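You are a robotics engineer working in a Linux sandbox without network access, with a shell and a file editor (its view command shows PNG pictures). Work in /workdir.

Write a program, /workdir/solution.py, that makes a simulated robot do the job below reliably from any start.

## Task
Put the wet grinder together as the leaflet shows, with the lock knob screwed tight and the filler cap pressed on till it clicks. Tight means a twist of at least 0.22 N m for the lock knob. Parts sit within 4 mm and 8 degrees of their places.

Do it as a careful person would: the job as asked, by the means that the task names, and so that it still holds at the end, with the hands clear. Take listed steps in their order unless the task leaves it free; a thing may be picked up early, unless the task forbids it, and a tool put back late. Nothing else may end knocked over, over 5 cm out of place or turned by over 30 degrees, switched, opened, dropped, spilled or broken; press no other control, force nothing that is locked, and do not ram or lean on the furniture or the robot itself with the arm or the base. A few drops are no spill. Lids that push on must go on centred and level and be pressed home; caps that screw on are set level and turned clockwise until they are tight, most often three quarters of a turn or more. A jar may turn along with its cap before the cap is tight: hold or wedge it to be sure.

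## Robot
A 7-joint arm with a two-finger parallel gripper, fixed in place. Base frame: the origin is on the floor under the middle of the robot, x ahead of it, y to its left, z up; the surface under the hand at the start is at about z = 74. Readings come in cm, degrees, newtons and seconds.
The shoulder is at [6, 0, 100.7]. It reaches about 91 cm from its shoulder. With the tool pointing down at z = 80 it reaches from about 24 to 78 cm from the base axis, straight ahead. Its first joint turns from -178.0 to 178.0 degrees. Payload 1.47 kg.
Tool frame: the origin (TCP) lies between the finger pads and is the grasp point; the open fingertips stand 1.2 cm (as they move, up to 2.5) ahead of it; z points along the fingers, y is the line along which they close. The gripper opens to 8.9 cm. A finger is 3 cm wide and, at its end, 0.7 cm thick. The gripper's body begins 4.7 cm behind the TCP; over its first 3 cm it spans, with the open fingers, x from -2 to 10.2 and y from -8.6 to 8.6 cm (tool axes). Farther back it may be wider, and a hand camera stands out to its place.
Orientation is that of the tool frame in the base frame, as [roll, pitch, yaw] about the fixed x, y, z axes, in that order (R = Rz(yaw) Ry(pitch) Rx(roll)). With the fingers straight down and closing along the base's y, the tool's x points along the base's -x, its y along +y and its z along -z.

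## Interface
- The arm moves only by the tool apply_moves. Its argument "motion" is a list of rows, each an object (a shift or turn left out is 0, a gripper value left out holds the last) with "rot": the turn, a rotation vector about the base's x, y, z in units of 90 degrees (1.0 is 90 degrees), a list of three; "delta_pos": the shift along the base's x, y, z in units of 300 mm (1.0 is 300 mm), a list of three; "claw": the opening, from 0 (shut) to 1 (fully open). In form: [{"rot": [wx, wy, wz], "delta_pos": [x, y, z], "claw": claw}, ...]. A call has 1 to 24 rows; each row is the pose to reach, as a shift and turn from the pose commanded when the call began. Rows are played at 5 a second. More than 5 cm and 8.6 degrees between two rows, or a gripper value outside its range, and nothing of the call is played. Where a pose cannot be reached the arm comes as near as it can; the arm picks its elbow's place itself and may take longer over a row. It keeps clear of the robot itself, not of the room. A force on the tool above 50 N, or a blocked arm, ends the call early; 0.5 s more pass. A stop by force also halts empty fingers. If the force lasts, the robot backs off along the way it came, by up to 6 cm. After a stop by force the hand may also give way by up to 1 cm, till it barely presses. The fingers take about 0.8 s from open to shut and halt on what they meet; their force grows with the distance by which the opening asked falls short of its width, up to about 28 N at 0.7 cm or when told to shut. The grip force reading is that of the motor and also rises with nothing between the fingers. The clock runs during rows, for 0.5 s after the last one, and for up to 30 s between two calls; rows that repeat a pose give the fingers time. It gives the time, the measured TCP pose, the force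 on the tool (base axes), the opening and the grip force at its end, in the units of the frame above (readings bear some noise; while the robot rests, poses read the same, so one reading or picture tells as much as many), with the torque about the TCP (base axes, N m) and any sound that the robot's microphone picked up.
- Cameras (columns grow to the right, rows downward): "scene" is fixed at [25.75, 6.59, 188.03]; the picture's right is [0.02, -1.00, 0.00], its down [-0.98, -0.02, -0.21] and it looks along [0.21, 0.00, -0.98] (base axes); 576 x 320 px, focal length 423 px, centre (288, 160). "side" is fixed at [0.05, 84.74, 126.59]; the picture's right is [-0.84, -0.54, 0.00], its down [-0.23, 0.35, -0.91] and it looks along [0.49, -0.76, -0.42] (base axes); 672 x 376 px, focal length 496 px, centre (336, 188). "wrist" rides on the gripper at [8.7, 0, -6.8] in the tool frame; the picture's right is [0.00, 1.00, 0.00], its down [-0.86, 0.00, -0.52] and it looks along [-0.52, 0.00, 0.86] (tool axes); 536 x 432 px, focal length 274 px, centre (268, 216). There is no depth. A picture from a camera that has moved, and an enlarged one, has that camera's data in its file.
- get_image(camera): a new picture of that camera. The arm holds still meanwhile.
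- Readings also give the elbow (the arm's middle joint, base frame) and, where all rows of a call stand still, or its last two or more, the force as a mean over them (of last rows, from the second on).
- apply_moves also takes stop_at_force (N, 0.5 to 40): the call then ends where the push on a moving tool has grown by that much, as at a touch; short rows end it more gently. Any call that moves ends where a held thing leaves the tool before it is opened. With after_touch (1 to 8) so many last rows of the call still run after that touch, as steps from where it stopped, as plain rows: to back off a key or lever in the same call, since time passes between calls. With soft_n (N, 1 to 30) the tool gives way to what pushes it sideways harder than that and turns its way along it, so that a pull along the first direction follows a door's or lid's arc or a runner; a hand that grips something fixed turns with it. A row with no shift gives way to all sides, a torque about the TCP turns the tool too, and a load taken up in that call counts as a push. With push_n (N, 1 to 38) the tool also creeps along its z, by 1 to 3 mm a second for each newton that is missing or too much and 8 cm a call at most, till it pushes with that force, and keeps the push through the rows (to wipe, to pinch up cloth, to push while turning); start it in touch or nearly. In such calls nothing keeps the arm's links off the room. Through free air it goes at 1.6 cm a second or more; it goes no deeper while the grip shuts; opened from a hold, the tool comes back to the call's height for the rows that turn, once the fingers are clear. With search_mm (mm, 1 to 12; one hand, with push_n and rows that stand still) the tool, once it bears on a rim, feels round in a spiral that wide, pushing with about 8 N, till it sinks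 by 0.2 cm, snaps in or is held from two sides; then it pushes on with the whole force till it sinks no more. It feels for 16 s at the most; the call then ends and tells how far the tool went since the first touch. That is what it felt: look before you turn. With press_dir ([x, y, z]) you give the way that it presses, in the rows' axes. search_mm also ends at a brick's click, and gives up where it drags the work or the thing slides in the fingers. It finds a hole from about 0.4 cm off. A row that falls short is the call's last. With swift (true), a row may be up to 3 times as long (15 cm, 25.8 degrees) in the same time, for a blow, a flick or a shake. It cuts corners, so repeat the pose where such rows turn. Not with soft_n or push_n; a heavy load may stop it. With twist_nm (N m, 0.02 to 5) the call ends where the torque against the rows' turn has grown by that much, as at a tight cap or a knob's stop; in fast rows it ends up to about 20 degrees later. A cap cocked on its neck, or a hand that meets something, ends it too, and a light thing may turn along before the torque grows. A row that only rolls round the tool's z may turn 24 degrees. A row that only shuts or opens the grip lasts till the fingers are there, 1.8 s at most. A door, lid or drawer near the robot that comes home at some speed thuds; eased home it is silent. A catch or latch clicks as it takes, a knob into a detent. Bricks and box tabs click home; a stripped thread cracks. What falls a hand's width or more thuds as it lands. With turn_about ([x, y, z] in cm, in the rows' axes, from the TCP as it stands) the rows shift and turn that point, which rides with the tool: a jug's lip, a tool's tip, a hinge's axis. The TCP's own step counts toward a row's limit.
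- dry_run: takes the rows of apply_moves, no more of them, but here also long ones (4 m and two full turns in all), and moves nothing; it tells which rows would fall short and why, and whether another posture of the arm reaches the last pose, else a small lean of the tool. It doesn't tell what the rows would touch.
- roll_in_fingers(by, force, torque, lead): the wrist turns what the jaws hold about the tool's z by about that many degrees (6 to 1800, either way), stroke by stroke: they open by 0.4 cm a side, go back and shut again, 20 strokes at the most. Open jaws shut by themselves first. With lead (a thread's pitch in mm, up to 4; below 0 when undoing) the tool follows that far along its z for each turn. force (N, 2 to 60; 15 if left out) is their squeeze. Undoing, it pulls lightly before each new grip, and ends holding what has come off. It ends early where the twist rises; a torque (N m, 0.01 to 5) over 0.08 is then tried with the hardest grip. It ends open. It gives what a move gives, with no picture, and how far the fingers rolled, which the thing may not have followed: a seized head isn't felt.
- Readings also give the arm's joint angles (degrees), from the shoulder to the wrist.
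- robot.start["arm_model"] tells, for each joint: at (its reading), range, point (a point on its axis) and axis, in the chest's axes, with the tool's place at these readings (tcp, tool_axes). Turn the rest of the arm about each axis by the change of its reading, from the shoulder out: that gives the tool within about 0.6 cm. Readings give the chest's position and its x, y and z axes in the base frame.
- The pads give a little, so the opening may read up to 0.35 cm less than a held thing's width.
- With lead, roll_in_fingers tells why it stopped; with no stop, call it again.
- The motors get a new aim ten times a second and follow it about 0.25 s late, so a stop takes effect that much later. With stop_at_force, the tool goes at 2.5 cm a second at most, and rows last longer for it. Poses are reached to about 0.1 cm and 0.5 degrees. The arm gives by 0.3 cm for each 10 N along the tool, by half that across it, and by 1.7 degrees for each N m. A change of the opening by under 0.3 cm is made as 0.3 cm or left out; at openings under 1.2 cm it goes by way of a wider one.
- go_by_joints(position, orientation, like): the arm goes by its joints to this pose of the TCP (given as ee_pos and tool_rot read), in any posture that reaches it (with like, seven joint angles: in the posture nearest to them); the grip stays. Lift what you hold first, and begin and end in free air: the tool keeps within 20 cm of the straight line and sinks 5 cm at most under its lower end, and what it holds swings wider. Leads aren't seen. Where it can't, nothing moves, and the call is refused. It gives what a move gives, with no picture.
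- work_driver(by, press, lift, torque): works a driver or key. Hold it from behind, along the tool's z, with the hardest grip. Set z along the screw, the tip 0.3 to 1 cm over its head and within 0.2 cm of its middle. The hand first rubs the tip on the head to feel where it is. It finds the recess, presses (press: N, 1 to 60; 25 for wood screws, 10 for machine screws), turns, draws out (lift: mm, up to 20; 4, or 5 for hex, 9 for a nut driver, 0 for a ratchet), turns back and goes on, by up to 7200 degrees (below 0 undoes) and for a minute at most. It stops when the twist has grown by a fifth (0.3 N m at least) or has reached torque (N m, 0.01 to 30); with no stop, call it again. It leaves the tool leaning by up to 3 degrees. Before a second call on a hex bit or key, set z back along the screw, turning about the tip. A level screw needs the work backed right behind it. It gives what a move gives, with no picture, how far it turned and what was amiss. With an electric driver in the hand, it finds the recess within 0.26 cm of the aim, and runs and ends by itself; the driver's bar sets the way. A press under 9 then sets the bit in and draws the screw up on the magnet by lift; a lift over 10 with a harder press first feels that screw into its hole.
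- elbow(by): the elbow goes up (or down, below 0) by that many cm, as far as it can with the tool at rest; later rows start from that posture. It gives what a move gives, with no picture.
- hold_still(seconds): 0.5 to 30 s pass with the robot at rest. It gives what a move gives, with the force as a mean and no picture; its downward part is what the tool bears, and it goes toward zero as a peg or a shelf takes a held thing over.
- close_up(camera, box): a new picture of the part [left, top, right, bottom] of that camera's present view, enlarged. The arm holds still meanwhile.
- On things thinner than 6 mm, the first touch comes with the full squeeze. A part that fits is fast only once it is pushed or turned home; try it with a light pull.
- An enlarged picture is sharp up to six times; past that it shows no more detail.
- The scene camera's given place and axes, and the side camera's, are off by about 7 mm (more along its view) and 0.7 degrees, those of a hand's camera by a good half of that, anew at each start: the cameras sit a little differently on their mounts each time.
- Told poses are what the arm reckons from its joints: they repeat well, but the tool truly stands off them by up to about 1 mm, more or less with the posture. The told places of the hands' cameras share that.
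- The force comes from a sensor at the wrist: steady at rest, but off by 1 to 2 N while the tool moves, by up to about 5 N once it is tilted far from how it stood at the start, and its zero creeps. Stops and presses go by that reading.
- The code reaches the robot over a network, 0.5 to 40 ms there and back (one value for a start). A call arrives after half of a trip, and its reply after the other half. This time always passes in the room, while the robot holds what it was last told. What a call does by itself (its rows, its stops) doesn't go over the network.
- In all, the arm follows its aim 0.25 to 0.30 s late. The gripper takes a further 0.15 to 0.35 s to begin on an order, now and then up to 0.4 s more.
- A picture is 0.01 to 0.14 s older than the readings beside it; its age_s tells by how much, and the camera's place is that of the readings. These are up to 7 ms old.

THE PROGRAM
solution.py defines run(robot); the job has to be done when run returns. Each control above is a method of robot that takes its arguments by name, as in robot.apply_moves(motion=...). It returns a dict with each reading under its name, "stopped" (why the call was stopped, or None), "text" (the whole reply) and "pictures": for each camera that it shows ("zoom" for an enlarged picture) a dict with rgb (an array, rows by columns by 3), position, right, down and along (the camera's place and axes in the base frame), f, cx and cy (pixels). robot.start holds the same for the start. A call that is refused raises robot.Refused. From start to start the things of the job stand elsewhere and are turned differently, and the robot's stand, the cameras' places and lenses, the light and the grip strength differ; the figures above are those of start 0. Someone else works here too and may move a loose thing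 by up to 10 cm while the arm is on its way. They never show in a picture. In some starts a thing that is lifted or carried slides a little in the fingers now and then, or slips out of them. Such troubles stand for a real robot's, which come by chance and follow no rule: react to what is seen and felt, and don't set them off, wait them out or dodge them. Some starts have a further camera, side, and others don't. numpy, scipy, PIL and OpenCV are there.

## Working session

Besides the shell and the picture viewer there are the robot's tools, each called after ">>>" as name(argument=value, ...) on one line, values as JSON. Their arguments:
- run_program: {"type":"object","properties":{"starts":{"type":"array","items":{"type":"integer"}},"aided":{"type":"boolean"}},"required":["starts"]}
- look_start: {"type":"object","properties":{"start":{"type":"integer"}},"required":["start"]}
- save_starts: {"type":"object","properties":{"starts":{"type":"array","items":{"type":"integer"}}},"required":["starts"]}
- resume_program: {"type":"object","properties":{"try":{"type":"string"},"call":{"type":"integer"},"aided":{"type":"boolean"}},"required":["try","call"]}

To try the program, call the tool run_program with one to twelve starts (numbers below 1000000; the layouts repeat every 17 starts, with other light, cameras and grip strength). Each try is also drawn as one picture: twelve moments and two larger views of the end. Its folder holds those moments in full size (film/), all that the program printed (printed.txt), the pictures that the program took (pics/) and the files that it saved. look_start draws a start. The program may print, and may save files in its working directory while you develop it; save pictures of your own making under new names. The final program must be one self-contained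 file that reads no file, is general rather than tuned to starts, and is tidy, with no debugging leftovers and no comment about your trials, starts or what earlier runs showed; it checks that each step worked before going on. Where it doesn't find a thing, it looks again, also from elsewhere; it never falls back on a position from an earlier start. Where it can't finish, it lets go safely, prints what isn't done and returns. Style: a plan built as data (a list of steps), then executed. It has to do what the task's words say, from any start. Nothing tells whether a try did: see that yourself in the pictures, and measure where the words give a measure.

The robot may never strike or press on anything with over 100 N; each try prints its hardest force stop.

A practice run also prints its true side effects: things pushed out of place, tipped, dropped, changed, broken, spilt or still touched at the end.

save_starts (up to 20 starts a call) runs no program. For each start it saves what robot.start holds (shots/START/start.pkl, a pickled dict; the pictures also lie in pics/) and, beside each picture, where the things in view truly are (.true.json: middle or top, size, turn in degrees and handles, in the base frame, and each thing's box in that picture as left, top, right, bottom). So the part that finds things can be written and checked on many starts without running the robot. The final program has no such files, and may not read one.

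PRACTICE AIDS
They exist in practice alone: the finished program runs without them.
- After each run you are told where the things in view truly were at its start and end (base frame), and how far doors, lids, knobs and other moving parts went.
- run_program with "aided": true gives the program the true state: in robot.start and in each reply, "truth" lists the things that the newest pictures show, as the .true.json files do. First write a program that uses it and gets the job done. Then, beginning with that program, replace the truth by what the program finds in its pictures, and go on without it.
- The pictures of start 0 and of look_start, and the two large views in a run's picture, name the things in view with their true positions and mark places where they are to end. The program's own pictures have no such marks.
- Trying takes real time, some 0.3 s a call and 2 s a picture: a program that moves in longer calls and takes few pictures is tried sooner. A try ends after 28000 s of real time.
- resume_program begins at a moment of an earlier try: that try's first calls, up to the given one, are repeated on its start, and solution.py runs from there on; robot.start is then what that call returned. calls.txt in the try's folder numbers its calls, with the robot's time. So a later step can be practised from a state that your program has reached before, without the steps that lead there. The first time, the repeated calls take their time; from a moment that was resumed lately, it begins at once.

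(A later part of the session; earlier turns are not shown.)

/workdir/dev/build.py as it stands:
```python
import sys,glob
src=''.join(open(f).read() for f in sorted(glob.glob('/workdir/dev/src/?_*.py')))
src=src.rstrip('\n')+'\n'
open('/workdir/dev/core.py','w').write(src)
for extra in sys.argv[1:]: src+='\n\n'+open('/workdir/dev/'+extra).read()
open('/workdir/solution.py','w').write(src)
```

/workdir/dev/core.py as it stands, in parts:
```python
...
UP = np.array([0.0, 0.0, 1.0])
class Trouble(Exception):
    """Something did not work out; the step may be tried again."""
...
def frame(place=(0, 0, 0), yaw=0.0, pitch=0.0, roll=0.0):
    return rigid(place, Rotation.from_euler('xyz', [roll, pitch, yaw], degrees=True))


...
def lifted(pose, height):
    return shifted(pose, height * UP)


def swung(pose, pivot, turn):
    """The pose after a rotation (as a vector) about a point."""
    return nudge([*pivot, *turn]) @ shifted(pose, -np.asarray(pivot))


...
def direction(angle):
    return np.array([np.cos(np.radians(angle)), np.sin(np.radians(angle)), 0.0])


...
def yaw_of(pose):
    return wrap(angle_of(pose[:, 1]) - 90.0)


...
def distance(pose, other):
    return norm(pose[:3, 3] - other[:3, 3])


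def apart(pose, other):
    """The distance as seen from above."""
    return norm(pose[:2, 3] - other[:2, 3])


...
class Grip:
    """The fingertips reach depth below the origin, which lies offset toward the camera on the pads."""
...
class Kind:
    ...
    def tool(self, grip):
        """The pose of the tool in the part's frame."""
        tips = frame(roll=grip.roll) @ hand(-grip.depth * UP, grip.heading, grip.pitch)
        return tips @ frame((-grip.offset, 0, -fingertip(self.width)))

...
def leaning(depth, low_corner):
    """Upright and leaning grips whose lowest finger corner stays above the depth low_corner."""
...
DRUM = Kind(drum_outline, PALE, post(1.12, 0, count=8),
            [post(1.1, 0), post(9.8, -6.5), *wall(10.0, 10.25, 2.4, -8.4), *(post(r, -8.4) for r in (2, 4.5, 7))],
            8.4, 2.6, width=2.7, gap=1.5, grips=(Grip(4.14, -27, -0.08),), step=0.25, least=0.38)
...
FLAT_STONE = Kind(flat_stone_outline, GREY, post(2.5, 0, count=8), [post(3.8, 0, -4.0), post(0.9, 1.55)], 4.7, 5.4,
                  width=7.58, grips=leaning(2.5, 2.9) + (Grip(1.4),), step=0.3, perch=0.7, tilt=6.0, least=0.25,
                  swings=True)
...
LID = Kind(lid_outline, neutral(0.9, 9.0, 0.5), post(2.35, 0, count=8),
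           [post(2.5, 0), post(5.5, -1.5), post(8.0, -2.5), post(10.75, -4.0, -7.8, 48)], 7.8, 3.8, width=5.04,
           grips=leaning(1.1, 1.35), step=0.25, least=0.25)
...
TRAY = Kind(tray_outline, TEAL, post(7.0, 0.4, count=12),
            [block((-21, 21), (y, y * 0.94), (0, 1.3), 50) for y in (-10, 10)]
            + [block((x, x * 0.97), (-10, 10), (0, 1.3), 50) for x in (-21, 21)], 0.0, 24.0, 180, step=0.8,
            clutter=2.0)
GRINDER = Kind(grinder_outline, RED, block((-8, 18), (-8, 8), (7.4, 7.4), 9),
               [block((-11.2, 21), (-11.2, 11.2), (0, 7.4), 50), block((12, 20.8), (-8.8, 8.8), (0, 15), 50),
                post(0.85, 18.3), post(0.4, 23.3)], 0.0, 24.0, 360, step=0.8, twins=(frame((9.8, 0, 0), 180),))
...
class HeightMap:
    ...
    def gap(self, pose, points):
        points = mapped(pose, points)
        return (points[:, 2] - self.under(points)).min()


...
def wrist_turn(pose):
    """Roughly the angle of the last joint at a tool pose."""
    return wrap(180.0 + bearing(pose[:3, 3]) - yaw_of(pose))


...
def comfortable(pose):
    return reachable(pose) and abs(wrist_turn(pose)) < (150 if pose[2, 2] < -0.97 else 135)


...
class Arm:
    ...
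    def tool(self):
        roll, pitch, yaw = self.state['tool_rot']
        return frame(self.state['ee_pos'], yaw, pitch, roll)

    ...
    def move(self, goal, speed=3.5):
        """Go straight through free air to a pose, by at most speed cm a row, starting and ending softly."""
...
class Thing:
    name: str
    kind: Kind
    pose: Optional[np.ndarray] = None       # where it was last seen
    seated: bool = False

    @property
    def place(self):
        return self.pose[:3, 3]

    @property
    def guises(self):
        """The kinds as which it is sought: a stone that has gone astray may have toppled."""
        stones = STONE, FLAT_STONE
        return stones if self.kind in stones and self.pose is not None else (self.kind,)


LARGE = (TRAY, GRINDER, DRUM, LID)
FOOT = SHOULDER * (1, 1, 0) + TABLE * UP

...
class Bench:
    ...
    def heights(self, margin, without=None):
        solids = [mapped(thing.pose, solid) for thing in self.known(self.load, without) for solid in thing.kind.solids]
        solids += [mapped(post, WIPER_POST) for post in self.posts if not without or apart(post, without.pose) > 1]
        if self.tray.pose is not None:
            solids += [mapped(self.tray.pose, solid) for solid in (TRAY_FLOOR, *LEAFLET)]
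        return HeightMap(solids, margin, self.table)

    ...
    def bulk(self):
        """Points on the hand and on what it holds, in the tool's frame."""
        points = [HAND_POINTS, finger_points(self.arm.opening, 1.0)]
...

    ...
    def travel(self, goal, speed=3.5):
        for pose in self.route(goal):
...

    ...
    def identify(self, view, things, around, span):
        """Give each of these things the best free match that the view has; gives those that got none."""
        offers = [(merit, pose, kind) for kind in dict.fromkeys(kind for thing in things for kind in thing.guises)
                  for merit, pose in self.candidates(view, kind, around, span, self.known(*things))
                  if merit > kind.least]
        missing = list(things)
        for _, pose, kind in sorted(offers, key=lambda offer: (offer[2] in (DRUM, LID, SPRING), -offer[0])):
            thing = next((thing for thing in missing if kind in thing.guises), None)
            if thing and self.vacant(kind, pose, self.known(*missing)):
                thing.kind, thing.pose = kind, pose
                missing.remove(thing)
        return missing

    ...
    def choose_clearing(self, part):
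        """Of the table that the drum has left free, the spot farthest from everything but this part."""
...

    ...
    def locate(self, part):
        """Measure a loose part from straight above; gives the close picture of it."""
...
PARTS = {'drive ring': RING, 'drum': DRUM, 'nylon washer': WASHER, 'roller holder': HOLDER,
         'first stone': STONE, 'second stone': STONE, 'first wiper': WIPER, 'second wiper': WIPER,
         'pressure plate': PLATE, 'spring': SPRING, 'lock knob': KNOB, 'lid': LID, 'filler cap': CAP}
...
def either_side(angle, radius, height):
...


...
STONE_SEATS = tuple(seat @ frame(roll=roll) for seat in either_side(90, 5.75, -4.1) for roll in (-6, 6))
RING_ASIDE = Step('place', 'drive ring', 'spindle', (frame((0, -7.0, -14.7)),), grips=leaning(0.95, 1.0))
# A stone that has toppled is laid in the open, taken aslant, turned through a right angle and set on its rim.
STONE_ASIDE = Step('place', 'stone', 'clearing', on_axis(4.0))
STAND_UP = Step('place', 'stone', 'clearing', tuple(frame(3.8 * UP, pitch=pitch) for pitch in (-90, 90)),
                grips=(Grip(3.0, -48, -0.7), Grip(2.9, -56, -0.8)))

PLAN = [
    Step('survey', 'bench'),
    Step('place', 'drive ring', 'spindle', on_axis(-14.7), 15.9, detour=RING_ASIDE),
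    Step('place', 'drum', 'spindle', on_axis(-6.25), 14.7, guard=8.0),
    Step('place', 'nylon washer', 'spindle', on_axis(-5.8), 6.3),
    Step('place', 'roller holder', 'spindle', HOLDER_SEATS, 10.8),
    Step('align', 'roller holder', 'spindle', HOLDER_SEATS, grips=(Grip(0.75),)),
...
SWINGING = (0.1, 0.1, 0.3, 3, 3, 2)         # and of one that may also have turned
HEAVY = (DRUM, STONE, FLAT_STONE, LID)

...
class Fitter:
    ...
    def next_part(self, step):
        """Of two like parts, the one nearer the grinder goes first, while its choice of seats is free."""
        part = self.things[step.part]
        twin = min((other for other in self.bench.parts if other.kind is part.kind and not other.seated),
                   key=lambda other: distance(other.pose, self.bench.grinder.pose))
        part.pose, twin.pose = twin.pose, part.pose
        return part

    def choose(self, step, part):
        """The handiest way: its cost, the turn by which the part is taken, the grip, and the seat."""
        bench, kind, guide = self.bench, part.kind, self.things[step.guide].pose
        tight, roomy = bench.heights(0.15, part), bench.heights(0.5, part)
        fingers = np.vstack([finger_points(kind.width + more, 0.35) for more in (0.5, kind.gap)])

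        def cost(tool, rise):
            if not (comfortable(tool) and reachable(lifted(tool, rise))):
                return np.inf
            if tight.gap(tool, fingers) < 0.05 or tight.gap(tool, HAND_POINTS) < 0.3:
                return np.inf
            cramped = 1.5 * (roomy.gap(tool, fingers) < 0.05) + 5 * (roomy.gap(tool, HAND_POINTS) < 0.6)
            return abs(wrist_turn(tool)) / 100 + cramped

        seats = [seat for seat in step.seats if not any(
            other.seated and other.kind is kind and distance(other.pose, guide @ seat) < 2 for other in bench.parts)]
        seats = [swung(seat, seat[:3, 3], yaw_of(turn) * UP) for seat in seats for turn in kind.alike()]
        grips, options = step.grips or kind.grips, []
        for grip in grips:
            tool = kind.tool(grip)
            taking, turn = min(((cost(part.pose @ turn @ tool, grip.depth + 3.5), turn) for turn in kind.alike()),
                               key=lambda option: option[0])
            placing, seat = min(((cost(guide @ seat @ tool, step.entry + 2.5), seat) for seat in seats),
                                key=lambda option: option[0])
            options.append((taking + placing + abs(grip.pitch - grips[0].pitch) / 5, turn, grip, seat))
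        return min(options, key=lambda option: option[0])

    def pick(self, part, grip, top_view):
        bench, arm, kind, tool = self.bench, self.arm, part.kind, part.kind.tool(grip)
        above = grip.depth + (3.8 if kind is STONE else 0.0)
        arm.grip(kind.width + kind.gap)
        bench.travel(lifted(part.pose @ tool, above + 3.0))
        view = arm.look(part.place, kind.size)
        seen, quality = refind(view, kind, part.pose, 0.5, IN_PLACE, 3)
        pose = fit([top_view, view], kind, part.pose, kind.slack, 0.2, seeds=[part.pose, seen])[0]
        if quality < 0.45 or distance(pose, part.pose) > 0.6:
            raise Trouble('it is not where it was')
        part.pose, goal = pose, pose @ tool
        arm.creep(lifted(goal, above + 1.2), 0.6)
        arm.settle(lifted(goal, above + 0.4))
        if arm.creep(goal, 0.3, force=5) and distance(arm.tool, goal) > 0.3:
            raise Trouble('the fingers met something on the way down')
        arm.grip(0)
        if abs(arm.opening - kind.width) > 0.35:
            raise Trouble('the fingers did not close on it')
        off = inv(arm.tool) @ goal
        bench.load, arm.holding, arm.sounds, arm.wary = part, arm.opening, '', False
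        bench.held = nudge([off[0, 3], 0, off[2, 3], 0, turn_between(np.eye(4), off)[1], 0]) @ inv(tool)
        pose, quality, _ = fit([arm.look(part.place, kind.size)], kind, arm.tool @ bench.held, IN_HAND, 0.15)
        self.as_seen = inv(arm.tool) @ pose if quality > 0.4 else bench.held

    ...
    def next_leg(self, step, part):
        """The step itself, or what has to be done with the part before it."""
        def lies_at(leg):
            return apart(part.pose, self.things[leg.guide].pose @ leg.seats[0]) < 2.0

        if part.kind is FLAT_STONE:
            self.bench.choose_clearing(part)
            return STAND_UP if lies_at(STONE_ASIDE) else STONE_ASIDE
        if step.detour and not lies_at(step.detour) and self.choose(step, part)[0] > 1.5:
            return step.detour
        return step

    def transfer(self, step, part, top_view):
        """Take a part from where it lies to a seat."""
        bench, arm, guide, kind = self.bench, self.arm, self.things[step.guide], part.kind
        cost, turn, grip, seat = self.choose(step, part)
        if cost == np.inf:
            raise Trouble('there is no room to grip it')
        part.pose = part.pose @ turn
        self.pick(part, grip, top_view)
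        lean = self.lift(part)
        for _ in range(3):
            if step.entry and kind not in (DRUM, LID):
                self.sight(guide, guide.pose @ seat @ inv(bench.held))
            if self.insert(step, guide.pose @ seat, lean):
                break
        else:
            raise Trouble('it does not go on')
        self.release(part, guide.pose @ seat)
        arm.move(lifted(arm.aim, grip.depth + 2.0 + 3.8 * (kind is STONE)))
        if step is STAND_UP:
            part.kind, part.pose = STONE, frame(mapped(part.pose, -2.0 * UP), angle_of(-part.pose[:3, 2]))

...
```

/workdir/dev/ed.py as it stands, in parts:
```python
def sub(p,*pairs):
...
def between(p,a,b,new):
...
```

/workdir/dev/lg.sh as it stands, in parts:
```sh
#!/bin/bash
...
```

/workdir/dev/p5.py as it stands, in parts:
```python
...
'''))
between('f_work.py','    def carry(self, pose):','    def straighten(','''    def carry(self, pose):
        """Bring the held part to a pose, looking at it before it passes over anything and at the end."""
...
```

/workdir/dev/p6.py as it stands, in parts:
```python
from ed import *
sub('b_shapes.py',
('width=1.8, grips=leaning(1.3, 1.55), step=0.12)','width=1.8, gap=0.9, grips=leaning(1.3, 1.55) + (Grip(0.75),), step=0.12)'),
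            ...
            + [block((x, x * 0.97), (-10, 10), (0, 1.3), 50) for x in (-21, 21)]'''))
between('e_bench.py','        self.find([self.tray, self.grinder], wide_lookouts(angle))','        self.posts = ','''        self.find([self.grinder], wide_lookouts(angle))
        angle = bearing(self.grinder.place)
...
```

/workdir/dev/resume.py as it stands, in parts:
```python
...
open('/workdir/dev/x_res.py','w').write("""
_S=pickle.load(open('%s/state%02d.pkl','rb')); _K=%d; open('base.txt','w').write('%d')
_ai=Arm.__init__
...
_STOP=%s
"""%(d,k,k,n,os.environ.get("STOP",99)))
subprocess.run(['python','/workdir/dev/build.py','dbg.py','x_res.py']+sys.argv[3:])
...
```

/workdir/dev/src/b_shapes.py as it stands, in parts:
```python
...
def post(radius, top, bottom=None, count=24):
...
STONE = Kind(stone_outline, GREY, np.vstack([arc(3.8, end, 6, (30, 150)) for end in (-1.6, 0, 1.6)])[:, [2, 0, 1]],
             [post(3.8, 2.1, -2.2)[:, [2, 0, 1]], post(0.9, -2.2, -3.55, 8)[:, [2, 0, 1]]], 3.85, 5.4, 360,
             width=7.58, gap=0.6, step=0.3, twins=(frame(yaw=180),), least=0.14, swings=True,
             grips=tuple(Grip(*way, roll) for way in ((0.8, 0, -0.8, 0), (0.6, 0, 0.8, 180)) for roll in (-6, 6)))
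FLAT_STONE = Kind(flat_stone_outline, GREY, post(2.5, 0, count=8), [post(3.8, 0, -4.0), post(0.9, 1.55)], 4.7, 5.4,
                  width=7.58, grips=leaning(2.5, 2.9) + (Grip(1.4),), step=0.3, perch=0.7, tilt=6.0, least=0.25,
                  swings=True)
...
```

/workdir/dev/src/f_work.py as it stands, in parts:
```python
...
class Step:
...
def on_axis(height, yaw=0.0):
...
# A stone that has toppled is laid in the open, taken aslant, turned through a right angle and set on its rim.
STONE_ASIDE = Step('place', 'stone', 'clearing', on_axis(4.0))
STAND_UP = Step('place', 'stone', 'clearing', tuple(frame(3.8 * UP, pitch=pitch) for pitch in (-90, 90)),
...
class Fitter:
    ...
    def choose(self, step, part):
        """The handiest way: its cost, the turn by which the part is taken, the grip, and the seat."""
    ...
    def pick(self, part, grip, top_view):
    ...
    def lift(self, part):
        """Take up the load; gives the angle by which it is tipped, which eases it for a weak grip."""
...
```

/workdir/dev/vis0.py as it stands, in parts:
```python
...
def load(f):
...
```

>>> run_program(starts=[129,131,130])

```text
start 129: the program ran to its end; ended at 886 s after 509 calls; force stops 0; side effects: none; picture: runs/059_start129/film.png
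truly, at the start (base frame, cm): wet grinder middle [39.2, -29.9, 85.6], turned -135.0 degrees; drive ring middle [31.8, -50.9, 75.0], turned -135.0 degrees; grinder drum middle [51.5, -5.4, 79.4], turned -132.0 degrees; nylon washer middle [23.7, -59.0, 75.4], turned -135.0 degrees; roller holder middle [24.4, -45.6, 77.3], turned -135.0 degrees; roller stone middle [14.6, -34.2, 78.2], turned -135.0 degrees; batter wiper middle [19.3, -39.4, 77.7], turned 135.0 degrees; roller stone middle [8.0, -40.8, 78.2], turned -135.0 degrees; batter wiper middle [13.6, -45.1, 77.7], turned 135.0 degrees; pressure plate middle [18.2, -52.5, 75.2], turned -135.0 degrees; steel spring middle [27.0, -55.0, 75.3], turned -135.0 degrees; drum lid middle [70.4, -22.4, 77.9], turned -144.0 degrees; lock knob middle [36.8, -56.6, 75.5], turned -135.0 degrees; filler cap middle [29.8, -63.1, 75.1], turned -135.0 degrees; teal tray middle [21.6, -48.4, 76.7], turned -135.0 degrees
truly, at the end (base frame, cm): wet grinder middle [39.2, -29.9, 85.6], turned -135.0 degrees; grinder drum middle [35.7, -26.4, 88.1], turned -167.0 degrees; roller holder middle [35.7, -26.4, 89.4], turned -135.0 degrees; roller stone middle [32.2, -30.2, 88.3], turned -133.0 degrees; batter wiper middle [40.0, -30.7, 88.1], turned -135.0 degrees; roller stone middle [39.2, -22.8, 88.3], turned 47.0 degrees; batter wiper middle [31.5, -22.1, 88.1], turned 45.0 degrees; pressure plate middle [35.7, -26.4, 93.2], turned -99.0 degrees; drum lid middle [35.8, -26.3, 96.6], turned -166.0 degrees; lock knob middle [35.7, -26.4, 97.0], turned -156.0 degrees; filler cap middle [35.8, -26.4, 100.2], turned -11.0 degrees
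place drive ring: the fingers did not close on it

start 131: the program ran to its end; ended at 853 s after 498 calls; force stops 0; side effects: none; picture: runs/059_start131/film.png
truly, at the start (base frame, cm): wet grinder middle [51.2, 10.8, 85.6], turned -86.0 degrees; drive ring middle [59.9, -9.1, 75.0], turned -88.0 degrees; grinder drum middle [40.2, 39.6, 79.4], turned -87.0 degrees; nylon washer middle [60.2, -20.6, 75.4], turned -88.0 degrees; roller holder middle [50.9, -10.9, 77.3], turned -88.0 degrees; roller stone middle [35.9, -10.2, 78.2], turned -88.0 degrees; batter wiper middle [42.9, -10.3, 77.7], turned -178.0 degrees; roller stone middle [36.1, -19.5, 78.2], turned -88.0 degrees; batter wiper middle [43.1, -18.3, 77.7], turned -178.0 degrees; pressure plate middle [51.7, -20.1, 75.2], turned -88.0 degrees; steel spring middle [59.5, -15.4, 75.3], turned -88.0 degrees; drum lid middle [64.4, 40.3, 77.9], turned -87.0 degrees; lock knob middle [67.4, -9.4, 75.5], turned -88.0 degrees; filler cap middle [67.3, -18.9, 75.1], turned -88.0 degrees; teal tray middle [51.0, -14.9, 76.7], turned -88.0 degrees
truly, at the end (base frame, cm): wet grinder middle [51.2, 10.8, 85.6], turned -86.0 degrees; drive ring middle [46.3, 10.5, 82.1], turned 5.0 degrees; grinder drum middle [46.4, 10.5, 88.1], turned -129.0 degrees; nylon washer middle [46.3, 10.5, 91.3], turned -60.0 degrees; roller holder middle [46.3, 10.5, 89.4], turned -89.0 degrees; roller stone middle [46.6, 5.4, 88.3], turned -85.0 degrees; batter wiper middle [52.3, 10.6, 88.1], turned -89.0 degrees; roller stone middle [46.1, 15.6, 88.3], turned 95.0 degrees; batter wiper middle [40.3, 10.4, 88.1], turned 91.0 degrees; pressure plate middle [46.3, 10.4, 93.2], turned -57.0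 degrees; steel spring middle [46.3, 10.4, 94.9], turned -58.0 degrees; drum lid middle [46.4, 10.5, 96.6], turned -107.0 degrees; lock knob middle [46.3, 10.5, 97.0], turned -127.0 degrees; filler cap middle [46.4, 10.5, 100.1], turned 65.0 degrees

start 130: the program ran to its end; ended at 881 s after 505 calls; force stops 0; side effects: none; picture: runs/059_start130/film.png
truly, at the start (base frame, cm): wet grinder middle [48.4, -29.8, 85.6], turned -134.0 degrees; drive ring middle [37.8, -51.6, 75.0], turned -136.0 degrees; grinder drum middle [58.0, -5.0, 79.4], turned -135.0 degrees; nylon washer middle [29.5, -59.6, 75.4], turned -136.0 degrees; roller holder middle [30.5, -46.2, 77.3], turned -136.0 degrees; roller stone middle [20.9, -34.6, 78.2], turned -136.0 degrees; batter wiper middle [25.5, -39.9, 77.7], turned 134.0 degrees; roller stone middle [14.2, -41.1, 78.2], turned -136.0 degrees; batter wiper middle [19.7, -45.5, 77.7], turned 134.0 degrees; pressure plate middle [24.2, -52.9, 75.2], turned -136.0 degrees; steel spring middle [32.9, -55.7, 75.3], turned -136.0 degrees; drum lid middle [78.9, -21.3, 77.9], turned -125.0 degrees; lock knob middle [42.6, -57.4, 75.5], turned -136.0 degrees; filler cap middle [35.6, -63.8, 75.1], turned -136.0 degrees; teal tray middle [27.6, -49.0, 76.7], turned -136.0 degrees
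truly, at the end (base frame, cm): wet grinder middle [48.4, -29.8, 85.6], turned -134.0 degrees; drive ring middle [44.9, -26.4, 82.1], turned -12.0 degrees; grinder drum middle [44.9, -26.4, 88.1], turned -176.0 degrees; nylon washer middle [44.9, -26.4, 91.3], turned -104.0 degrees; roller holder middle [44.9, -26.3, 89.4], turned -132.0 degrees; roller stone middle [41.6, -30.2, 88.3], turned -131.0 degrees; batter wiper middle [49.4, -30.3, 88.1], turned -132.0 degrees; roller stone middle [48.3, -22.5, 88.3], turned 49.0 degrees; batter wiper middle [40.5, -22.3, 88.1], turned 48.0 degrees; pressure plate middle [44.9, -26.3, 93.2], turned -101.0 degrees; steel spring middle [44.9, -26.3, 94.9], turned -102.0 degrees; drum lid middle [45.0, -26.4, 96.6], turned -139.0 degrees; lock knob middle [44.9, -26.3, 97.0], turned -157.0 degrees; filler cap middle [45.0, -26.4, 100.1], turned -12.0 degrees
```

```bash
cd /workdir/dev; grep get_image ../runs/058_start131/calls.txt | sed -n 8,11p; grep get_image ../runs/058_start129/calls.txt | sed -n 7,9p; STOP=6 python resume.py 59:129 6
```

```text
172 339.6 s get_image
207 393.9 s get_image
225 425.7 s get_image
245 552.0 s get_image
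198 359.6 s get_image
216 394.8 s get_image
245 575.8 s get_image
runs/059_start129 209 509
```

>>> resume_program(try="runs/058_start129", call=215)

```text
start 129: the program ran to its end; ended at 535 s after 90 calls; force stops 0; side effects: none; picture: runs/060_start129/film.png
truly, at the start (base frame, cm): wet grinder middle [39.2, -29.9, 85.6], turned -135.0 degrees; drive ring middle [31.8, -50.9, 75.0], turned -135.0 degrees; grinder drum middle [51.5, -5.4, 79.4], turned -132.0 degrees; nylon washer middle [23.7, -59.0, 75.4], turned -135.0 degrees; roller holder middle [24.4, -45.6, 77.3], turned -135.0 degrees; roller stone middle [14.6, -34.2, 78.2], turned -135.0 degrees; batter wiper middle [19.3, -39.4, 77.7], turned 135.0 degrees; roller stone middle [8.0, -40.8, 78.2], turned -135.0 degrees; batter wiper middle [13.6, -45.1, 77.7], turned 135.0 degrees; pressure plate middle [18.2, -52.5, 75.2], turned -135.0 degrees; steel spring middle [27.0, -55.0, 75.3], turned -135.0 degrees; drum lid middle [70.4, -22.4, 77.9], turned -144.0 degrees; lock knob middle [36.8, -56.6, 75.5], turned -135.0 degrees; filler cap middle [29.8, -63.1, 75.1], turned -135.0 degrees; teal tray middle [21.6, -48.4, 76.7], turned -135.0 degrees
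truly, at the end (base frame, cm): wet grinder middle [39.2, -29.9, 85.6], turned -135.0 degrees; grinder drum middle [35.8, -26.4, 88.1], turned -166.0 degrees; roller holder middle [35.7, -26.4, 89.4], turned -132.0 degrees; roller stone middle [32.3, -30.2, 88.3], turned -133.0 degrees; batter wiper middle [19.3, -39.4, 77.7], turned 135.0 degrees; roller stone middle [39.0, -22.6, 88.3], turned 48.0 degrees; batter wiper middle [13.6, -45.1, 77.7], turned 135.0 degrees; pressure plate middle [18.2, -52.5, 75.2], turned -135.0 degrees; steel spring middle [27.0, -55.0, 75.3], turned -135.0 degrees; drum lid middle [70.4, -22.4, 77.9], turned -144.0 degrees; lock knob middle [36.8, -56.6, 75.5], turned -135.0 degrees; filler cap middle [29.8, -63.1, 75.1], turned -135.0 degrees
Giving up: stop.  Not done: place first wiper, place second wiper, place pressure plate, place spring, place lock knob, tighten lock knob, place lid, place filler cap, press filler cap
```

```bash
cd /workdir/dev; ./lg.sh 60:129 "STEP 6" "STEP 7" | cut -c1-170; grep FLAT ../runs/060_start129/log.txt | head -12
```

```text
STEP 6 place second stone robot
 chose 0.03 90.0 Grip(depth=1.4,pitch=0.0,offset=0.0,heading=0.0,roll=0.0) -180.0
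 fit FLAT_STONE [4] [ 4.97 -42.99 79.24] y89.9 t4.5 d [-0.02 0.03 -0.02] q0.74
 fit FLAT_STONE [3,4] [ 4.98 -42.95 79.19] y89.9 t4.6 d [-0.01 -0. -0.06] q0.80
 412.0 2 [5.02,-42.93,79.45] [176.5,-3.1,-90.0] F [-0.4,0.7,0.5] M [-0.1,-0.05,0.03] w 7.59 27.5
 fit FLAT_STONE [5] [ 4.99 -42.94 79.19] y89.8 t4.6 d [-0.01 0.01 -0. ] q0.76
 HELD second stone pick [0.01 0. 0.26] seen-held (([-0.01, 0.01, 0. ]),([-0.27,-0.26, 0. ]))
 440.8 4 {sf: 4.0} [51.99,-1.04,78.55] [180.0,-0.2,-0.2] F [-0.8,0.5,-4.7] M [-0.08,-0.12,0.02] w 7.59 27.6 stopped in row 3: FORCE
 chose 0.03 0.0 Grip(depth=3.0,pitch=-48,offset=-0.7,heading=0.0,roll=0.0) -180.0
 fit FLAT_STONE [10] [52.06 -1.1 78.38] y180.0 t0.4 d [ 0. 0.03 -0. ] q1.00
 fit FLAT_STONE [9,10] [52.06 -1.09 78.37] y180.0 t0.2 d [ 0. -0.02 -0.01] q0.92
 459.8 2 [51.26,-1.04,77.05] [-180.0,-47.9,0.1] F [-2.1,-0.2,-0.7] M [-0.02,-0.3,0.04] w 7.59 27.5
 fit FLAT_STONE [11] [52.11 -1.05 78.33] y-179.9 t0.1 d [ 0.05 -0.02 -0.04] q0.98
 HELD second stone pick [ 1.51 0. -0.29] seen-held (([0. ,0.02,0.06]),([-0.04, 0.31,-0.04]))
 473.6 5 {sf: 4.0} [50.71,-1.05,78.67] [180.0,41.8,-0.2] F [1.5,1.7,-3.5] M [-0.19,0.07,0.18] w 7.59 27.4 stopped in row 5: FORCE
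 chose 2.49 0.0 Grip(depth=0.8,pitch=0,offset=-0.8,heading=0,roll=6) -90.0
 fit STONE [16] [49.95 -1.35 77.78] y179.7 t0.0 d [-0.01 0.01 -0.04] q0.81
 fit STONE [15,16] [49.96 -1.36 77.79] y179.8 t0.0 d [-0. 0. -0.04] q0.82
 494.0 2 [50.77,-1.28,78.63] [174.1,0.0,0.0] F [-0.5,0.8,0.7] M [-0.11,-0.08,0.02] w 7.59 27.9
 fit STONE [17] [49.98 -1.38 77.8 ] y179.8 t0.6 d [ 0.02 -0.01 0.01] q0.71
 HELD second stone pick [-0.81 0. 0.85] seen-held (([ 0.02, 0.01,-0.01]),([-0. , 0.61, 0.3 ]))
 fit HOLDER [18] [ 35.75 -26.42 92.41] y137.4 t0.0 d [-0.02 0.02 0. ] q0.93
 522.3 24 {sf: 4.0} [38.99,-22.86,91.03] [-179.7,-0.1,-132.3] F [-0.2,0.5,-5.2] M [-0.08,0.0,0.01] w 7.59 27.3 
 525.3 12 {sf: 4.0} [38.99,-22.85,89.17] [-179.8,0.0,-132.3] F [-0.6,0.3,-4.9] M [-0.09,-0.06,0.03] w 7.59 27.6 stopped in row 12: FORCE
 fit STONE [21] [ 39.39 -22.14 88.29] y47.7 t6.0 d [-0.01 -0.01 -0.01] q0.61
 SEEN True lk 0.32
   fit FLAT_STONE [1] [  4.98 -42.9   79.13] y0.1 t4.2 d [-0.06 -0.01  0.02] q0.96
   fit FLAT_STONE [1] [ -7.65 -30.59  78.65] y0.0 t3.7 d [ 0.09 -0.05 -0.06] q0.35
   fit FLAT_STONE [1] [ 14.   -37.09  79.21] y-0.0 t2.5 d [-0.04 -0.13  0.1 ] q0.18
   fit FLAT_STONE [1] [ -5.15 -33.    78.8 ] y0.0 t1.3 d [ 0.14 -0.02  0.09] q0.33
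   fit FLAT_STONE [1] [ 13.4  -33.46  78.91] y0.0 t0.9 d [ 0.09  0.07 -0.2 ] q0.26
   fit FLAT_STONE [1] [ -8.19 -40.5   78.76] y-0.0 t2.8 d [ 0.05 -0.01  0.05] q0.27
   fit FLAT_STONE [2] [  4.99 -42.92  79.1 ] y0.0 t4.2 d [ 0.01 -0.02 -0.01] q0.98
   fit FLAT_STONE [3] [  4.99 -42.95  79.28] y0.1 t4.5 d [0.01 0.01 0.17] q0.88
   fit FLAT_STONE [4] [  4.97 -42.99  79.24] y89.9 t4.5 d [-0.02  0.03 -0.02] q0.74
   fit FLAT_STONE [3, 4] [  4.98 -42.95  79.19] y89.9 t4.6 d [-0.01 -0.   -0.06] q0.80
   fit FLAT_STONE [5] [  4.99 -42.94  79.19] y89.8 t4.6 d [-0.01  0.01 -0.  ] q0.76
   fit FLAT_STONE [6] [  4.9  -42.94  99.91] y89.8 t4.5 d [-0.01  0.01 -0.01] q0.70
```

View /workdir/runs/060_start129/film.png

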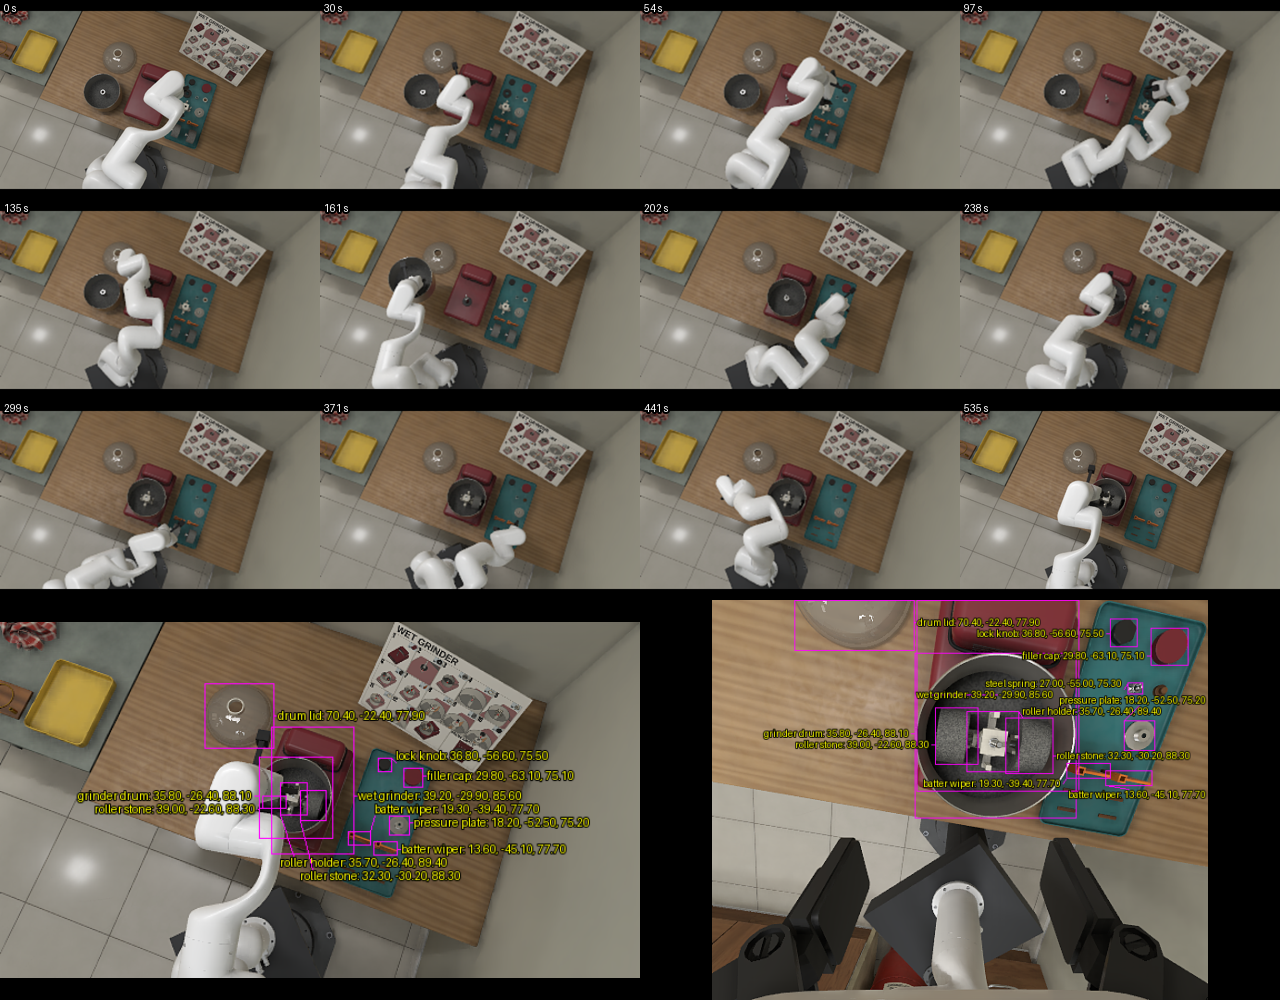

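```bash
cd /workdir/dev; python - <<'E'
from ed import *
sub('b_shapes.py',("[post(3.8, 0, -4.0), post(0.9, 1.55)], 4.7, 5.4,","[post(3.8, 0, -4.3), post(0.9, 1.55)], 4.9, 5.4,"),("step=0.3, perch=0.7, tilt","step=0.3, perch=0.6, tilt"))
sub('f_work.py',("on_axis(4.0))","on_axis(4.3))"))
E
STOP=6 python resume.py 59:131 6
cat > x_topple.py <<'E'
_d1=pickle.load(open(_DIR+'/state01.pkl','rb'))['things']['drum'][0]
_fetch=Fitter.fetch; _done=[]
def fetch(self,step,part):
    b=self.bench
    if not _done:
        _done.append(1); b.vacated=lifted(_d1,b.table-_d1[2,3])
        v=b.locate(part); st=Step('place',step.part,step.guide,step.seats,step.entry,grips=STONE.grips[:2])
        c,turn,grip,seat=self.choose(st,part); self.pick(part,grip,v); self.lift(part)
        room=b.heights(1.0); bulk=b.bulk()
        goals=[frame(b.vacated[:3,3]+5.2*UP+3*direction(30),a,62)@inv(b.held) for a in range(0,360,10)]
        goal=min((g for g in goals if comfortable(g) and room.gap(g,bulk)>0.3),key=lambda g:abs(wrist_turn(g)))
        b.travel(lifted(goal,3)); self.arm.move(goal,1); self.arm.grip(8.89); self.arm.holding=0
        raise Trouble('injected drop')
    return _fetch(self,step,part)
Fitter.fetch=fetch
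E
sed -i "s|^_S=pickle.load(open('%s/state%02d.pkl','rb'));|_DIR='%s'; _S=pickle.load(open(_DIR+'/state%02d.pkl','rb'));|" resume.py; grep -n _DIR resume.py
```

```text
runs/059_start131 196 498
8:_DIR='%s'; _S=pickle.load(open(_DIR+'/state%02d.pkl','rb')); _K=%d; open('base.txt','w').write('%d')
```

>>> resume_program(try="runs/058_start131", call=224)

```text
start 131: the program ran to its end; ended at 556 s after 84 calls; force stops 0; side effects: none; picture: runs/061_start131/film.png
truly, at the start (base frame, cm): wet grinder middle [51.2, 10.8, 85.6], turned -86.0 degrees; drive ring middle [59.9, -9.1, 75.0], turned -88.0 degrees; grinder drum middle [40.2, 39.6, 79.4], turned -87.0 degrees; nylon washer middle [60.2, -20.6, 75.4], turned -88.0 degrees; roller holder middle [50.9, -10.9, 77.3], turned -88.0 degrees; roller stone middle [35.9, -10.2, 78.2], turned -88.0 degrees; batter wiper middle [42.9, -10.3, 77.7], turned -178.0 degrees; roller stone middle [36.1, -19.5, 78.2], turned -88.0 degrees; batter wiper middle [43.1, -18.3, 77.7], turned -178.0 degrees; pressure plate middle [51.7, -20.1, 75.2], turned -88.0 degrees; steel spring middle [59.5, -15.4, 75.3], turned -88.0 degrees; drum lid middle [64.4, 40.3, 77.9], turned -87.0 degrees; lock knob middle [67.4, -9.4, 75.5], turned -88.0 degrees; filler cap middle [67.3, -18.9, 75.1], turned -88.0 degrees; teal tray middle [51.0, -14.9, 76.7], turned -88.0 degrees
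truly, at the end (base frame, cm): wet grinder middle [51.2, 10.8, 85.6], turned -86.0 degrees; drive ring middle [46.4, 10.4, 82.1], turned 42.0 degrees; grinder drum middle [46.3, 10.4, 88.1], turned -128.0 degrees; nylon washer middle [46.3, 10.5, 91.4], turned -55.0 degrees; roller holder middle [46.3, 10.5, 89.5], turned -81.0 degrees; roller stone middle [46.9, 5.4, 88.3], turned -84.0 degrees; batter wiper middle [42.9, -10.3, 77.7], turned -178.0 degrees; roller stone middle [45.4, 15.5, 88.3], turned 97.0 degrees; batter wiper middle [43.1, -18.3, 77.7], turned -178.0 degrees; pressure plate middle [51.7, -20.1, 75.2], turned -88.0 degrees; steel spring middle [59.5, -15.4, 75.3], turned -88.0 degrees; drum lid middle [64.4, 40.3, 77.9], turned -87.0 degrees; lock knob middle [67.4, -9.4, 75.5], turned -88.0 degrees; filler cap middle [67.3, -18.9, 75.1], turned -88.0 degrees
Giving up: stop.  Not done: place first wiper, place second wiper, place pressure plate, place spring, place lock knob, tighten lock knob, place lid, place filler cap, press filler cap
```

```bash
cd /workdir/dev; ./lg.sh 61:131 "STEP 6" "STEP 7" | cut -c1-170 | tail -12;  echo; ./lg.sh 59:131 "STEP 5" "STEP 7" | cut -c1-170; grep -n "flats\|roll" src_051/f_work.py | head
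```

```text
 498.4 5 {sf: 4.0} [35.29,38.91,78.6] [-179.6,41.5,54.5] F [0.1,0.2,-3.2] M [0.07,-0.05,-0.02] w 7.56 27.9 stopped in row 5: FORCE
 chose 2.55 0.0 Grip(depth=0.8,pitch=0,offset=-0.8,heading=0,roll=6) -90.0
 fit STONE [15] [34.69 38.33 77.8 ] y-125.8 t0.0 d [ 0. 0.02 -0.01] q0.73
 fit STONE [14,15] [34.72 38.35 77.83] y-125.8 t0.0 d [-0.03 -0.02 0.03] q0.70
 517.8 2 [35.07,39.03,78.72] [173.7,-0.2,54.1] F [2.2,-0.8,0.3] M [-0.06,-0.09,0.02] w 7.56 27.4
 fit STONE [16] [34.68 38.34 77.83] y-125.9 t0.6 d [-0.02 -0.02 -0. ] q0.64
 HELD second stone pick [-0.76 0. 0.89] seen-held (([-0.03,-0. , 0. ]),([-0. , 0.55, 0.07]))
 fit HOLDER [17] [46.32 10.58 92.45] y-173.5 t0.0 d [-0.02 0.02 0. ] q0.90
 543.4 24 {sf: 4.0} [45.72,15.56,91.16] [179.8,-0.3,-83.6] F [0.0,0.2,-5.0] M [-0.06,0.0,0.01] w 7.56 27.8 
 546.3 12 {sf: 4.0} [45.78,15.53,89.27] [179.8,-0.3,-83.6] F [-0.2,0.0,-4.6] M [-0.03,-0.02,0.0] w 7.56 27.9 stopped in row 12: FORCE
 fit STONE [20] [45.35 16.21 88.34] y96.6 t6.0 d [-0.02 -0.02 -0.01] q0.55
 SEEN True lk 0.31

STEP 5 place first stone robot
 chose 3.49 0.0 Grip(depth=0.8,pitch=0,offset=-0.8,heading=0,roll=6) 90.0
 fit STONE [48] [ 35.98 -10.77 78.22] y-88.3 t0.0 d [ 0.01 0.04 -0.01] q0.74
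 fit STONE [47,48] [ 35.98 -10.79 78.21] y-88.3 t0.0 d [ 0.01 0.02 -0.02] q0.69
 315.4 2 [35.85,-9.98,79.06] [174.1,-0.2,91.6] F [0.2,0.2,0.3] M [-0.01,0.03,-0.01] w 7.56 27.6
 fit STONE [49] [ 35.96 -10.81 78.24] y-88.3 t0.1 d [ 0. -0.02 0.03] q0.65
 HELD first stone pick [-0.81 0. 0.85] seen-held (([-0.02, 0.01,-0.03]),([ 0. ,-0.06,-0.08]))
 fit HOLDER [50] [46.28 10.56 92.45] y-173.4 t0.0 d [-0. -0.03 0. ] q0.93
 336.2 24 {sf: 4.0} [46.85,5.63,91.1] [179.8,-0.4,96.4] F [0.1,-0.2,-5.0] M [0.07,0.01,0.0] w 7.56 27.6 
 339.2 12 {sf: 4.0} [46.88,5.67,89.16] [179.8,-0.3,96.5] F [0.0,0.4,-2.6] M [-0.04,0.05,-0.01] w 7.56 28.1 stopped in row 12: FORCE
 fit STONE [53] [46.98 4.89 88.33] y-83.3 t6.0 d [-0.02 -0.02 -0.02] q0.54
 fit STONE [54] [46.97 4.89 88.34] y-83.5 t6.0 d [ 0.03 -0.02 -0.01] q0.61
 SEEN True lk 0.34
STEP 6 place second stone robot
 chose 3.79 0.0 Grip(depth=0.8,pitch=0,offset=-0.8,heading=0,roll=6) -90.0
 fit STONE [57] [ 36.24 -20.04 78.26] y-88.2 t0.0 d [-0.02 0.01 -0.03] q0.74
 fit STONE [56,57] [ 36.23 -20.08 78.22] y-88.4 t0.0 d [ 0.03 0.03 -0.07] q0.61
 371.0 2 [36.12,-19.31,79.12] [174.1,-0.3,91.7] F [0.5,-0.6,0.3] M [0.06,0.04,-0.02] w 7.56 27.6
 fit STONE [58] [ 36.24 -20.1 78.22] y-88.4 t0.3 d [ 0.01 -0.02 -0. ] q0.68
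 HELD second stone pick [-0.77 0. 0.9 ] seen-held (([-0.02, 0. , 0. ]),([-0. , 0.3 , 0.07]))
 fit HOLDER [59] [46.28 10.54 92.45] y-173.4 t0.0 d [-0. -0.01 0. ] q0.93
 400.7 24 {sf: 4.0} [45.74,15.49,91.16] [-179.9,-0.4,-83.0] F [0.1,0.2,-5.0] M [-0.06,0.01,0.0] w 7.56 27.5 
 403.8 12 {sf: 4.0} [45.73,15.47,89.28] [-179.9,-0.4,-83.0] F [0.3,-0.1,-4.3] M [-0.04,0.06,0.0] w 7.56 27.7 stopped in row 12: FORCE
 fit STONE [62] [45.65 16.24 88.34] y96.5 t6.0 d [-0.03 -0.02 -0.01] q0.59
 SEEN True lk 0.29
STEP 7 place first wiper robot
3:PARTS = {'drive ring': RING, 'drum': DRUM, 'nylon washer': WASHER, 'roller holder': HOLDER,
30:    """The drum rolled about a point of its underside, in its own frame."""
31:    return frame((0, y, -DRUM.height), roll=angle) @ frame((0, -y, DRUM.height))
34:# A stone has small flats round it: set down on one, it does not roll off and turn the holder.
35:STONE_SEATS = tuple(seat @ frame(roll=roll) for seat in either_side(90, 5.75, -4.1) for roll in (-6, 6))
43:    Step('place', 'roller holder', 'spindle', on_axis(-4.9, 1.0), 10.8),
44:    Step('align', 'roller holder', 'spindle', on_axis(-4.9, 1.0), grips=(Grip(0.75),)),
45:    Step('place', 'first stone', 'roller holder', STONE_SEATS, 6.2),
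46:    Step('place', 'second stone', 'roller holder', STONE_SEATS, 6.2),
47:    Step('place', 'first wiper', 'roller holder', either_side(0, 3.6, -1.0), 3.9, guard=6.0, play=0.2),
```

```bash
cd /workdir/dev; python - <<'E'
from ed import *
sub('e_bench.py',
('''    seated: bool = False
''','''    seated: bool = False
    disturbed: bool = False                 # it no longer lies as it was laid out
'''),
('''        stones = STONE, FLAT_STONE
        return stones if self.kind in stones and self.pose is not None else (self.kind,)''',
'''        return STONES if self.kind in STONES and self.pose is not None else (self.kind,)'''),
('''LARGE = (TRAY, GRINDER, DRUM, LID)
''','''LARGE, STONES = (TRAY, GRINDER, DRUM, LID), (STONE, FLAT_STONE)
'''),
('''                thing.kind, thing.pose = kind, pose
''','''                thing.disturbed |= thing.pose is not None and (kind is FLAT_STONE or apart(pose, thing.pose) > 1.5)
                thing.kind, thing.pose = kind, pose
'''))
between('f_work.py','''# A stone has small flats''','''
PLAN = [''','''RING_ASIDE = Step('place', 'drive ring', 'spindle', (frame((0, -7.0, -14.7)),), grips=leaning(0.95, 1.0))

# A stone has small flats round it: set down on one, it does not roll off and turn the holder.  Its cradle holds it
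# on an edge between two flats.  A disturbed stone is first stood in the open, where it comes to rest on a flat;
# one that has toppled is laid there, taken aslant and turned through a right angle.
HALF_FLAT = 6.0
STONE_SEATS = tuple(seat @ frame(roll=side * HALF_FLAT) for seat in either_side(90, 5.75, -4.1) for side in (-1, 1))
STAND_ASIDE = Step('place', 'stone', 'clearing', tuple(frame(3.8 * UP, yaw) for yaw in range(0, 360, 30)))
LAY_ASIDE = Step('place', 'stone', 'clearing', on_axis(4.3))
STAND_UP = Step('place', 'stone', 'clearing', tuple(frame(3.8 * UP, pitch=pitch) for pitch in (-90, 90)),
                grips=(Grip(3.0, -48, -0.7), Grip(2.9, -56, -0.8)))
''')
between('f_work.py','''        part = self.things[step.part]
        twin = min(''','''    def choose(''','''        return min((part for part in self.bench.parts if PARTS[step.part] in part.guises and not part.seated),
                   key=lambda part: distance(part.pose, self.bench.grinder.pose))

''')
between('f_work.py','''        def lies_at(leg):''','''    def transfer''','''        def lies_at(leg):
            return apart(part.pose, self.things[leg.guide].pose @ leg.seats[0]) < 3.0

        if part.kind in STONES and part.disturbed:
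            self.bench.choose_clearing(part)
            if part.kind is FLAT_STONE:
                return STAND_UP if lies_at(LAY_ASIDE) else LAY_ASIDE
            if not lies_at(STAND_ASIDE):
                return STAND_ASIDE
            part.pose = frame(part.place, yaw_of(part.pose), roll=HALF_FLAT)
        if step.detour and not lies_at(step.detour) and self.choose(step, part)[0] > 1.5:
            return step.detour
        return step

''')
sub('f_work.py',
("HEAVY = (DRUM, STONE, FLAT_STONE, LID)","HEAVY = (DRUM, *STONES, LID)"),
("            return abs(wrist_turn(tool)) / 100 + cramped","            return abs(wrist_turn(tool)) / 100 + abs(tool[2, 1]) + cramped"),
('''        arm.grip(0)
        if abs(arm.opening - kind.width) > 0.35:''','''        arm.grip(0)
        part.disturbed = True
        if abs(arm.opening - kind.width) > 0.35:'''))
s=open('resume.py').read()
s=s.replace('"""%(d,k,k,n,','"""%(d,k,k,n,')
open('resume.py','w').write(s)
E
grep -n "roll in (-6, 6)" src/b_shapes.py; STOP=6 python resume.py 59:131 6; awk 'length>120{print FILENAME": "FNR": "length}' core.py
```

```text
240:             grips=tuple(Grip(*way, roll) for way in ((0.8, 0, -0.8, 0), (0.6, 0, 0.8, 180)) for roll in (-6, 6)))
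runs/059_start131 196 498
```

>>> resume_program(try="runs/058_start131", call=224)

```text
start 131: the program ran to its end; ended at 557 s after 84 calls; force stops 0; side effects: none; picture: runs/062_start131/film.png
truly, at the start (base frame, cm): wet grinder middle [51.2, 10.8, 85.6], turned -86.0 degrees; drive ring middle [59.9, -9.1, 75.0], turned -88.0 degrees; grinder drum middle [40.2, 39.6, 79.4], turned -87.0 degrees; nylon washer middle [60.2, -20.6, 75.4], turned -88.0 degrees; roller holder middle [50.9, -10.9, 77.3], turned -88.0 degrees; roller stone middle [35.9, -10.2, 78.2], turned -88.0 degrees; batter wiper middle [42.9, -10.3, 77.7], turned -178.0 degrees; roller stone middle [36.1, -19.5, 78.2], turned -88.0 degrees; batter wiper middle [43.1, -18.3, 77.7], turned -178.0 degrees; pressure plate middle [51.7, -20.1, 75.2], turned -88.0 degrees; steel spring middle [59.5, -15.4, 75.3], turned -88.0 degrees; drum lid middle [64.4, 40.3, 77.9], turned -87.0 degrees; lock knob middle [67.4, -9.4, 75.5], turned -88.0 degrees; filler cap middle [67.3, -18.9, 75.1], turned -88.0 degrees; teal tray middle [51.0, -14.9, 76.7], turned -88.0 degrees
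truly, at the end (base frame, cm): wet grinder middle [51.2, 10.8, 85.6], turned -86.0 degrees; grinder drum middle [46.3, 10.4, 88.1], turned -128.0 degrees; roller holder middle [46.3, 10.5, 89.4], turned -84.0 degrees; roller stone middle [46.9, 5.4, 88.3], turned -84.0 degrees; batter wiper middle [42.9, -10.3, 77.7], turned -178.0 degrees; roller stone middle [45.8, 15.6, 88.3], turned 96.0 degrees; batter wiper middle [43.1, -18.3, 77.7], turned -178.0 degrees; pressure plate middle [51.7, -20.1, 75.2], turned -88.0 degrees; steel spring middle [59.5, -15.4, 75.3], turned -88.0 degrees; drum lid middle [64.4, 40.3, 77.9], turned -87.0 degrees; lock knob middle [67.4, -9.4, 75.5], turned -88.0 degrees; filler cap middle [67.3, -18.9, 75.1], turned -88.0 degrees
Giving up: stop.  Not done: place first wiper, place second wiper, place pressure plate, place spring, place lock knob, tighten lock knob, place lid, place filler cap, press filler cap
```

```bash
cd /workdir/dev; cat > x_topple.py <<'E'
_fetch=Fitter.fetch; _done=[]
def fetch(self,step,part):
    b=self.bench
    if part.kind is STONE and step.part not in _done:
        _done.append(step.part)
        v=b.locate(part); st=Step('place',step.part,step.guide,step.seats,step.entry,grips=STONE.grips[:2])
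        c,turn,grip,seat=self.choose(st,part); self.pick(part,grip,v); self.lift(part)
        if step.part=='first stone':
            room=b.heights(1.0); bulk=b.bulk()
            goals=[frame(b.vacated[:3,3]+5.4*UP,a,62)@inv(b.held) for a in range(0,360,10)]
            goal=min((g for g in goals if comfortable(g) and room.gap(g,bulk)>0.3),key=lambda g:abs(wrist_turn(g)))
            b.travel(lifted(goal,3)); self.arm.move(goal,1)
        else: self.arm.move(swung(lifted(self.arm.aim,6),self.arm.aim[:3,3]+6*UP,4*self.arm.aim[:3,0]),1)
        self.arm.grip(8.89)
        raise Trouble('injected drop')
    return _fetch(self,step,part)
Fitter.fetch=fetch
E
python build.py dbg.py x_topple.py
```

```text
(no output)
```

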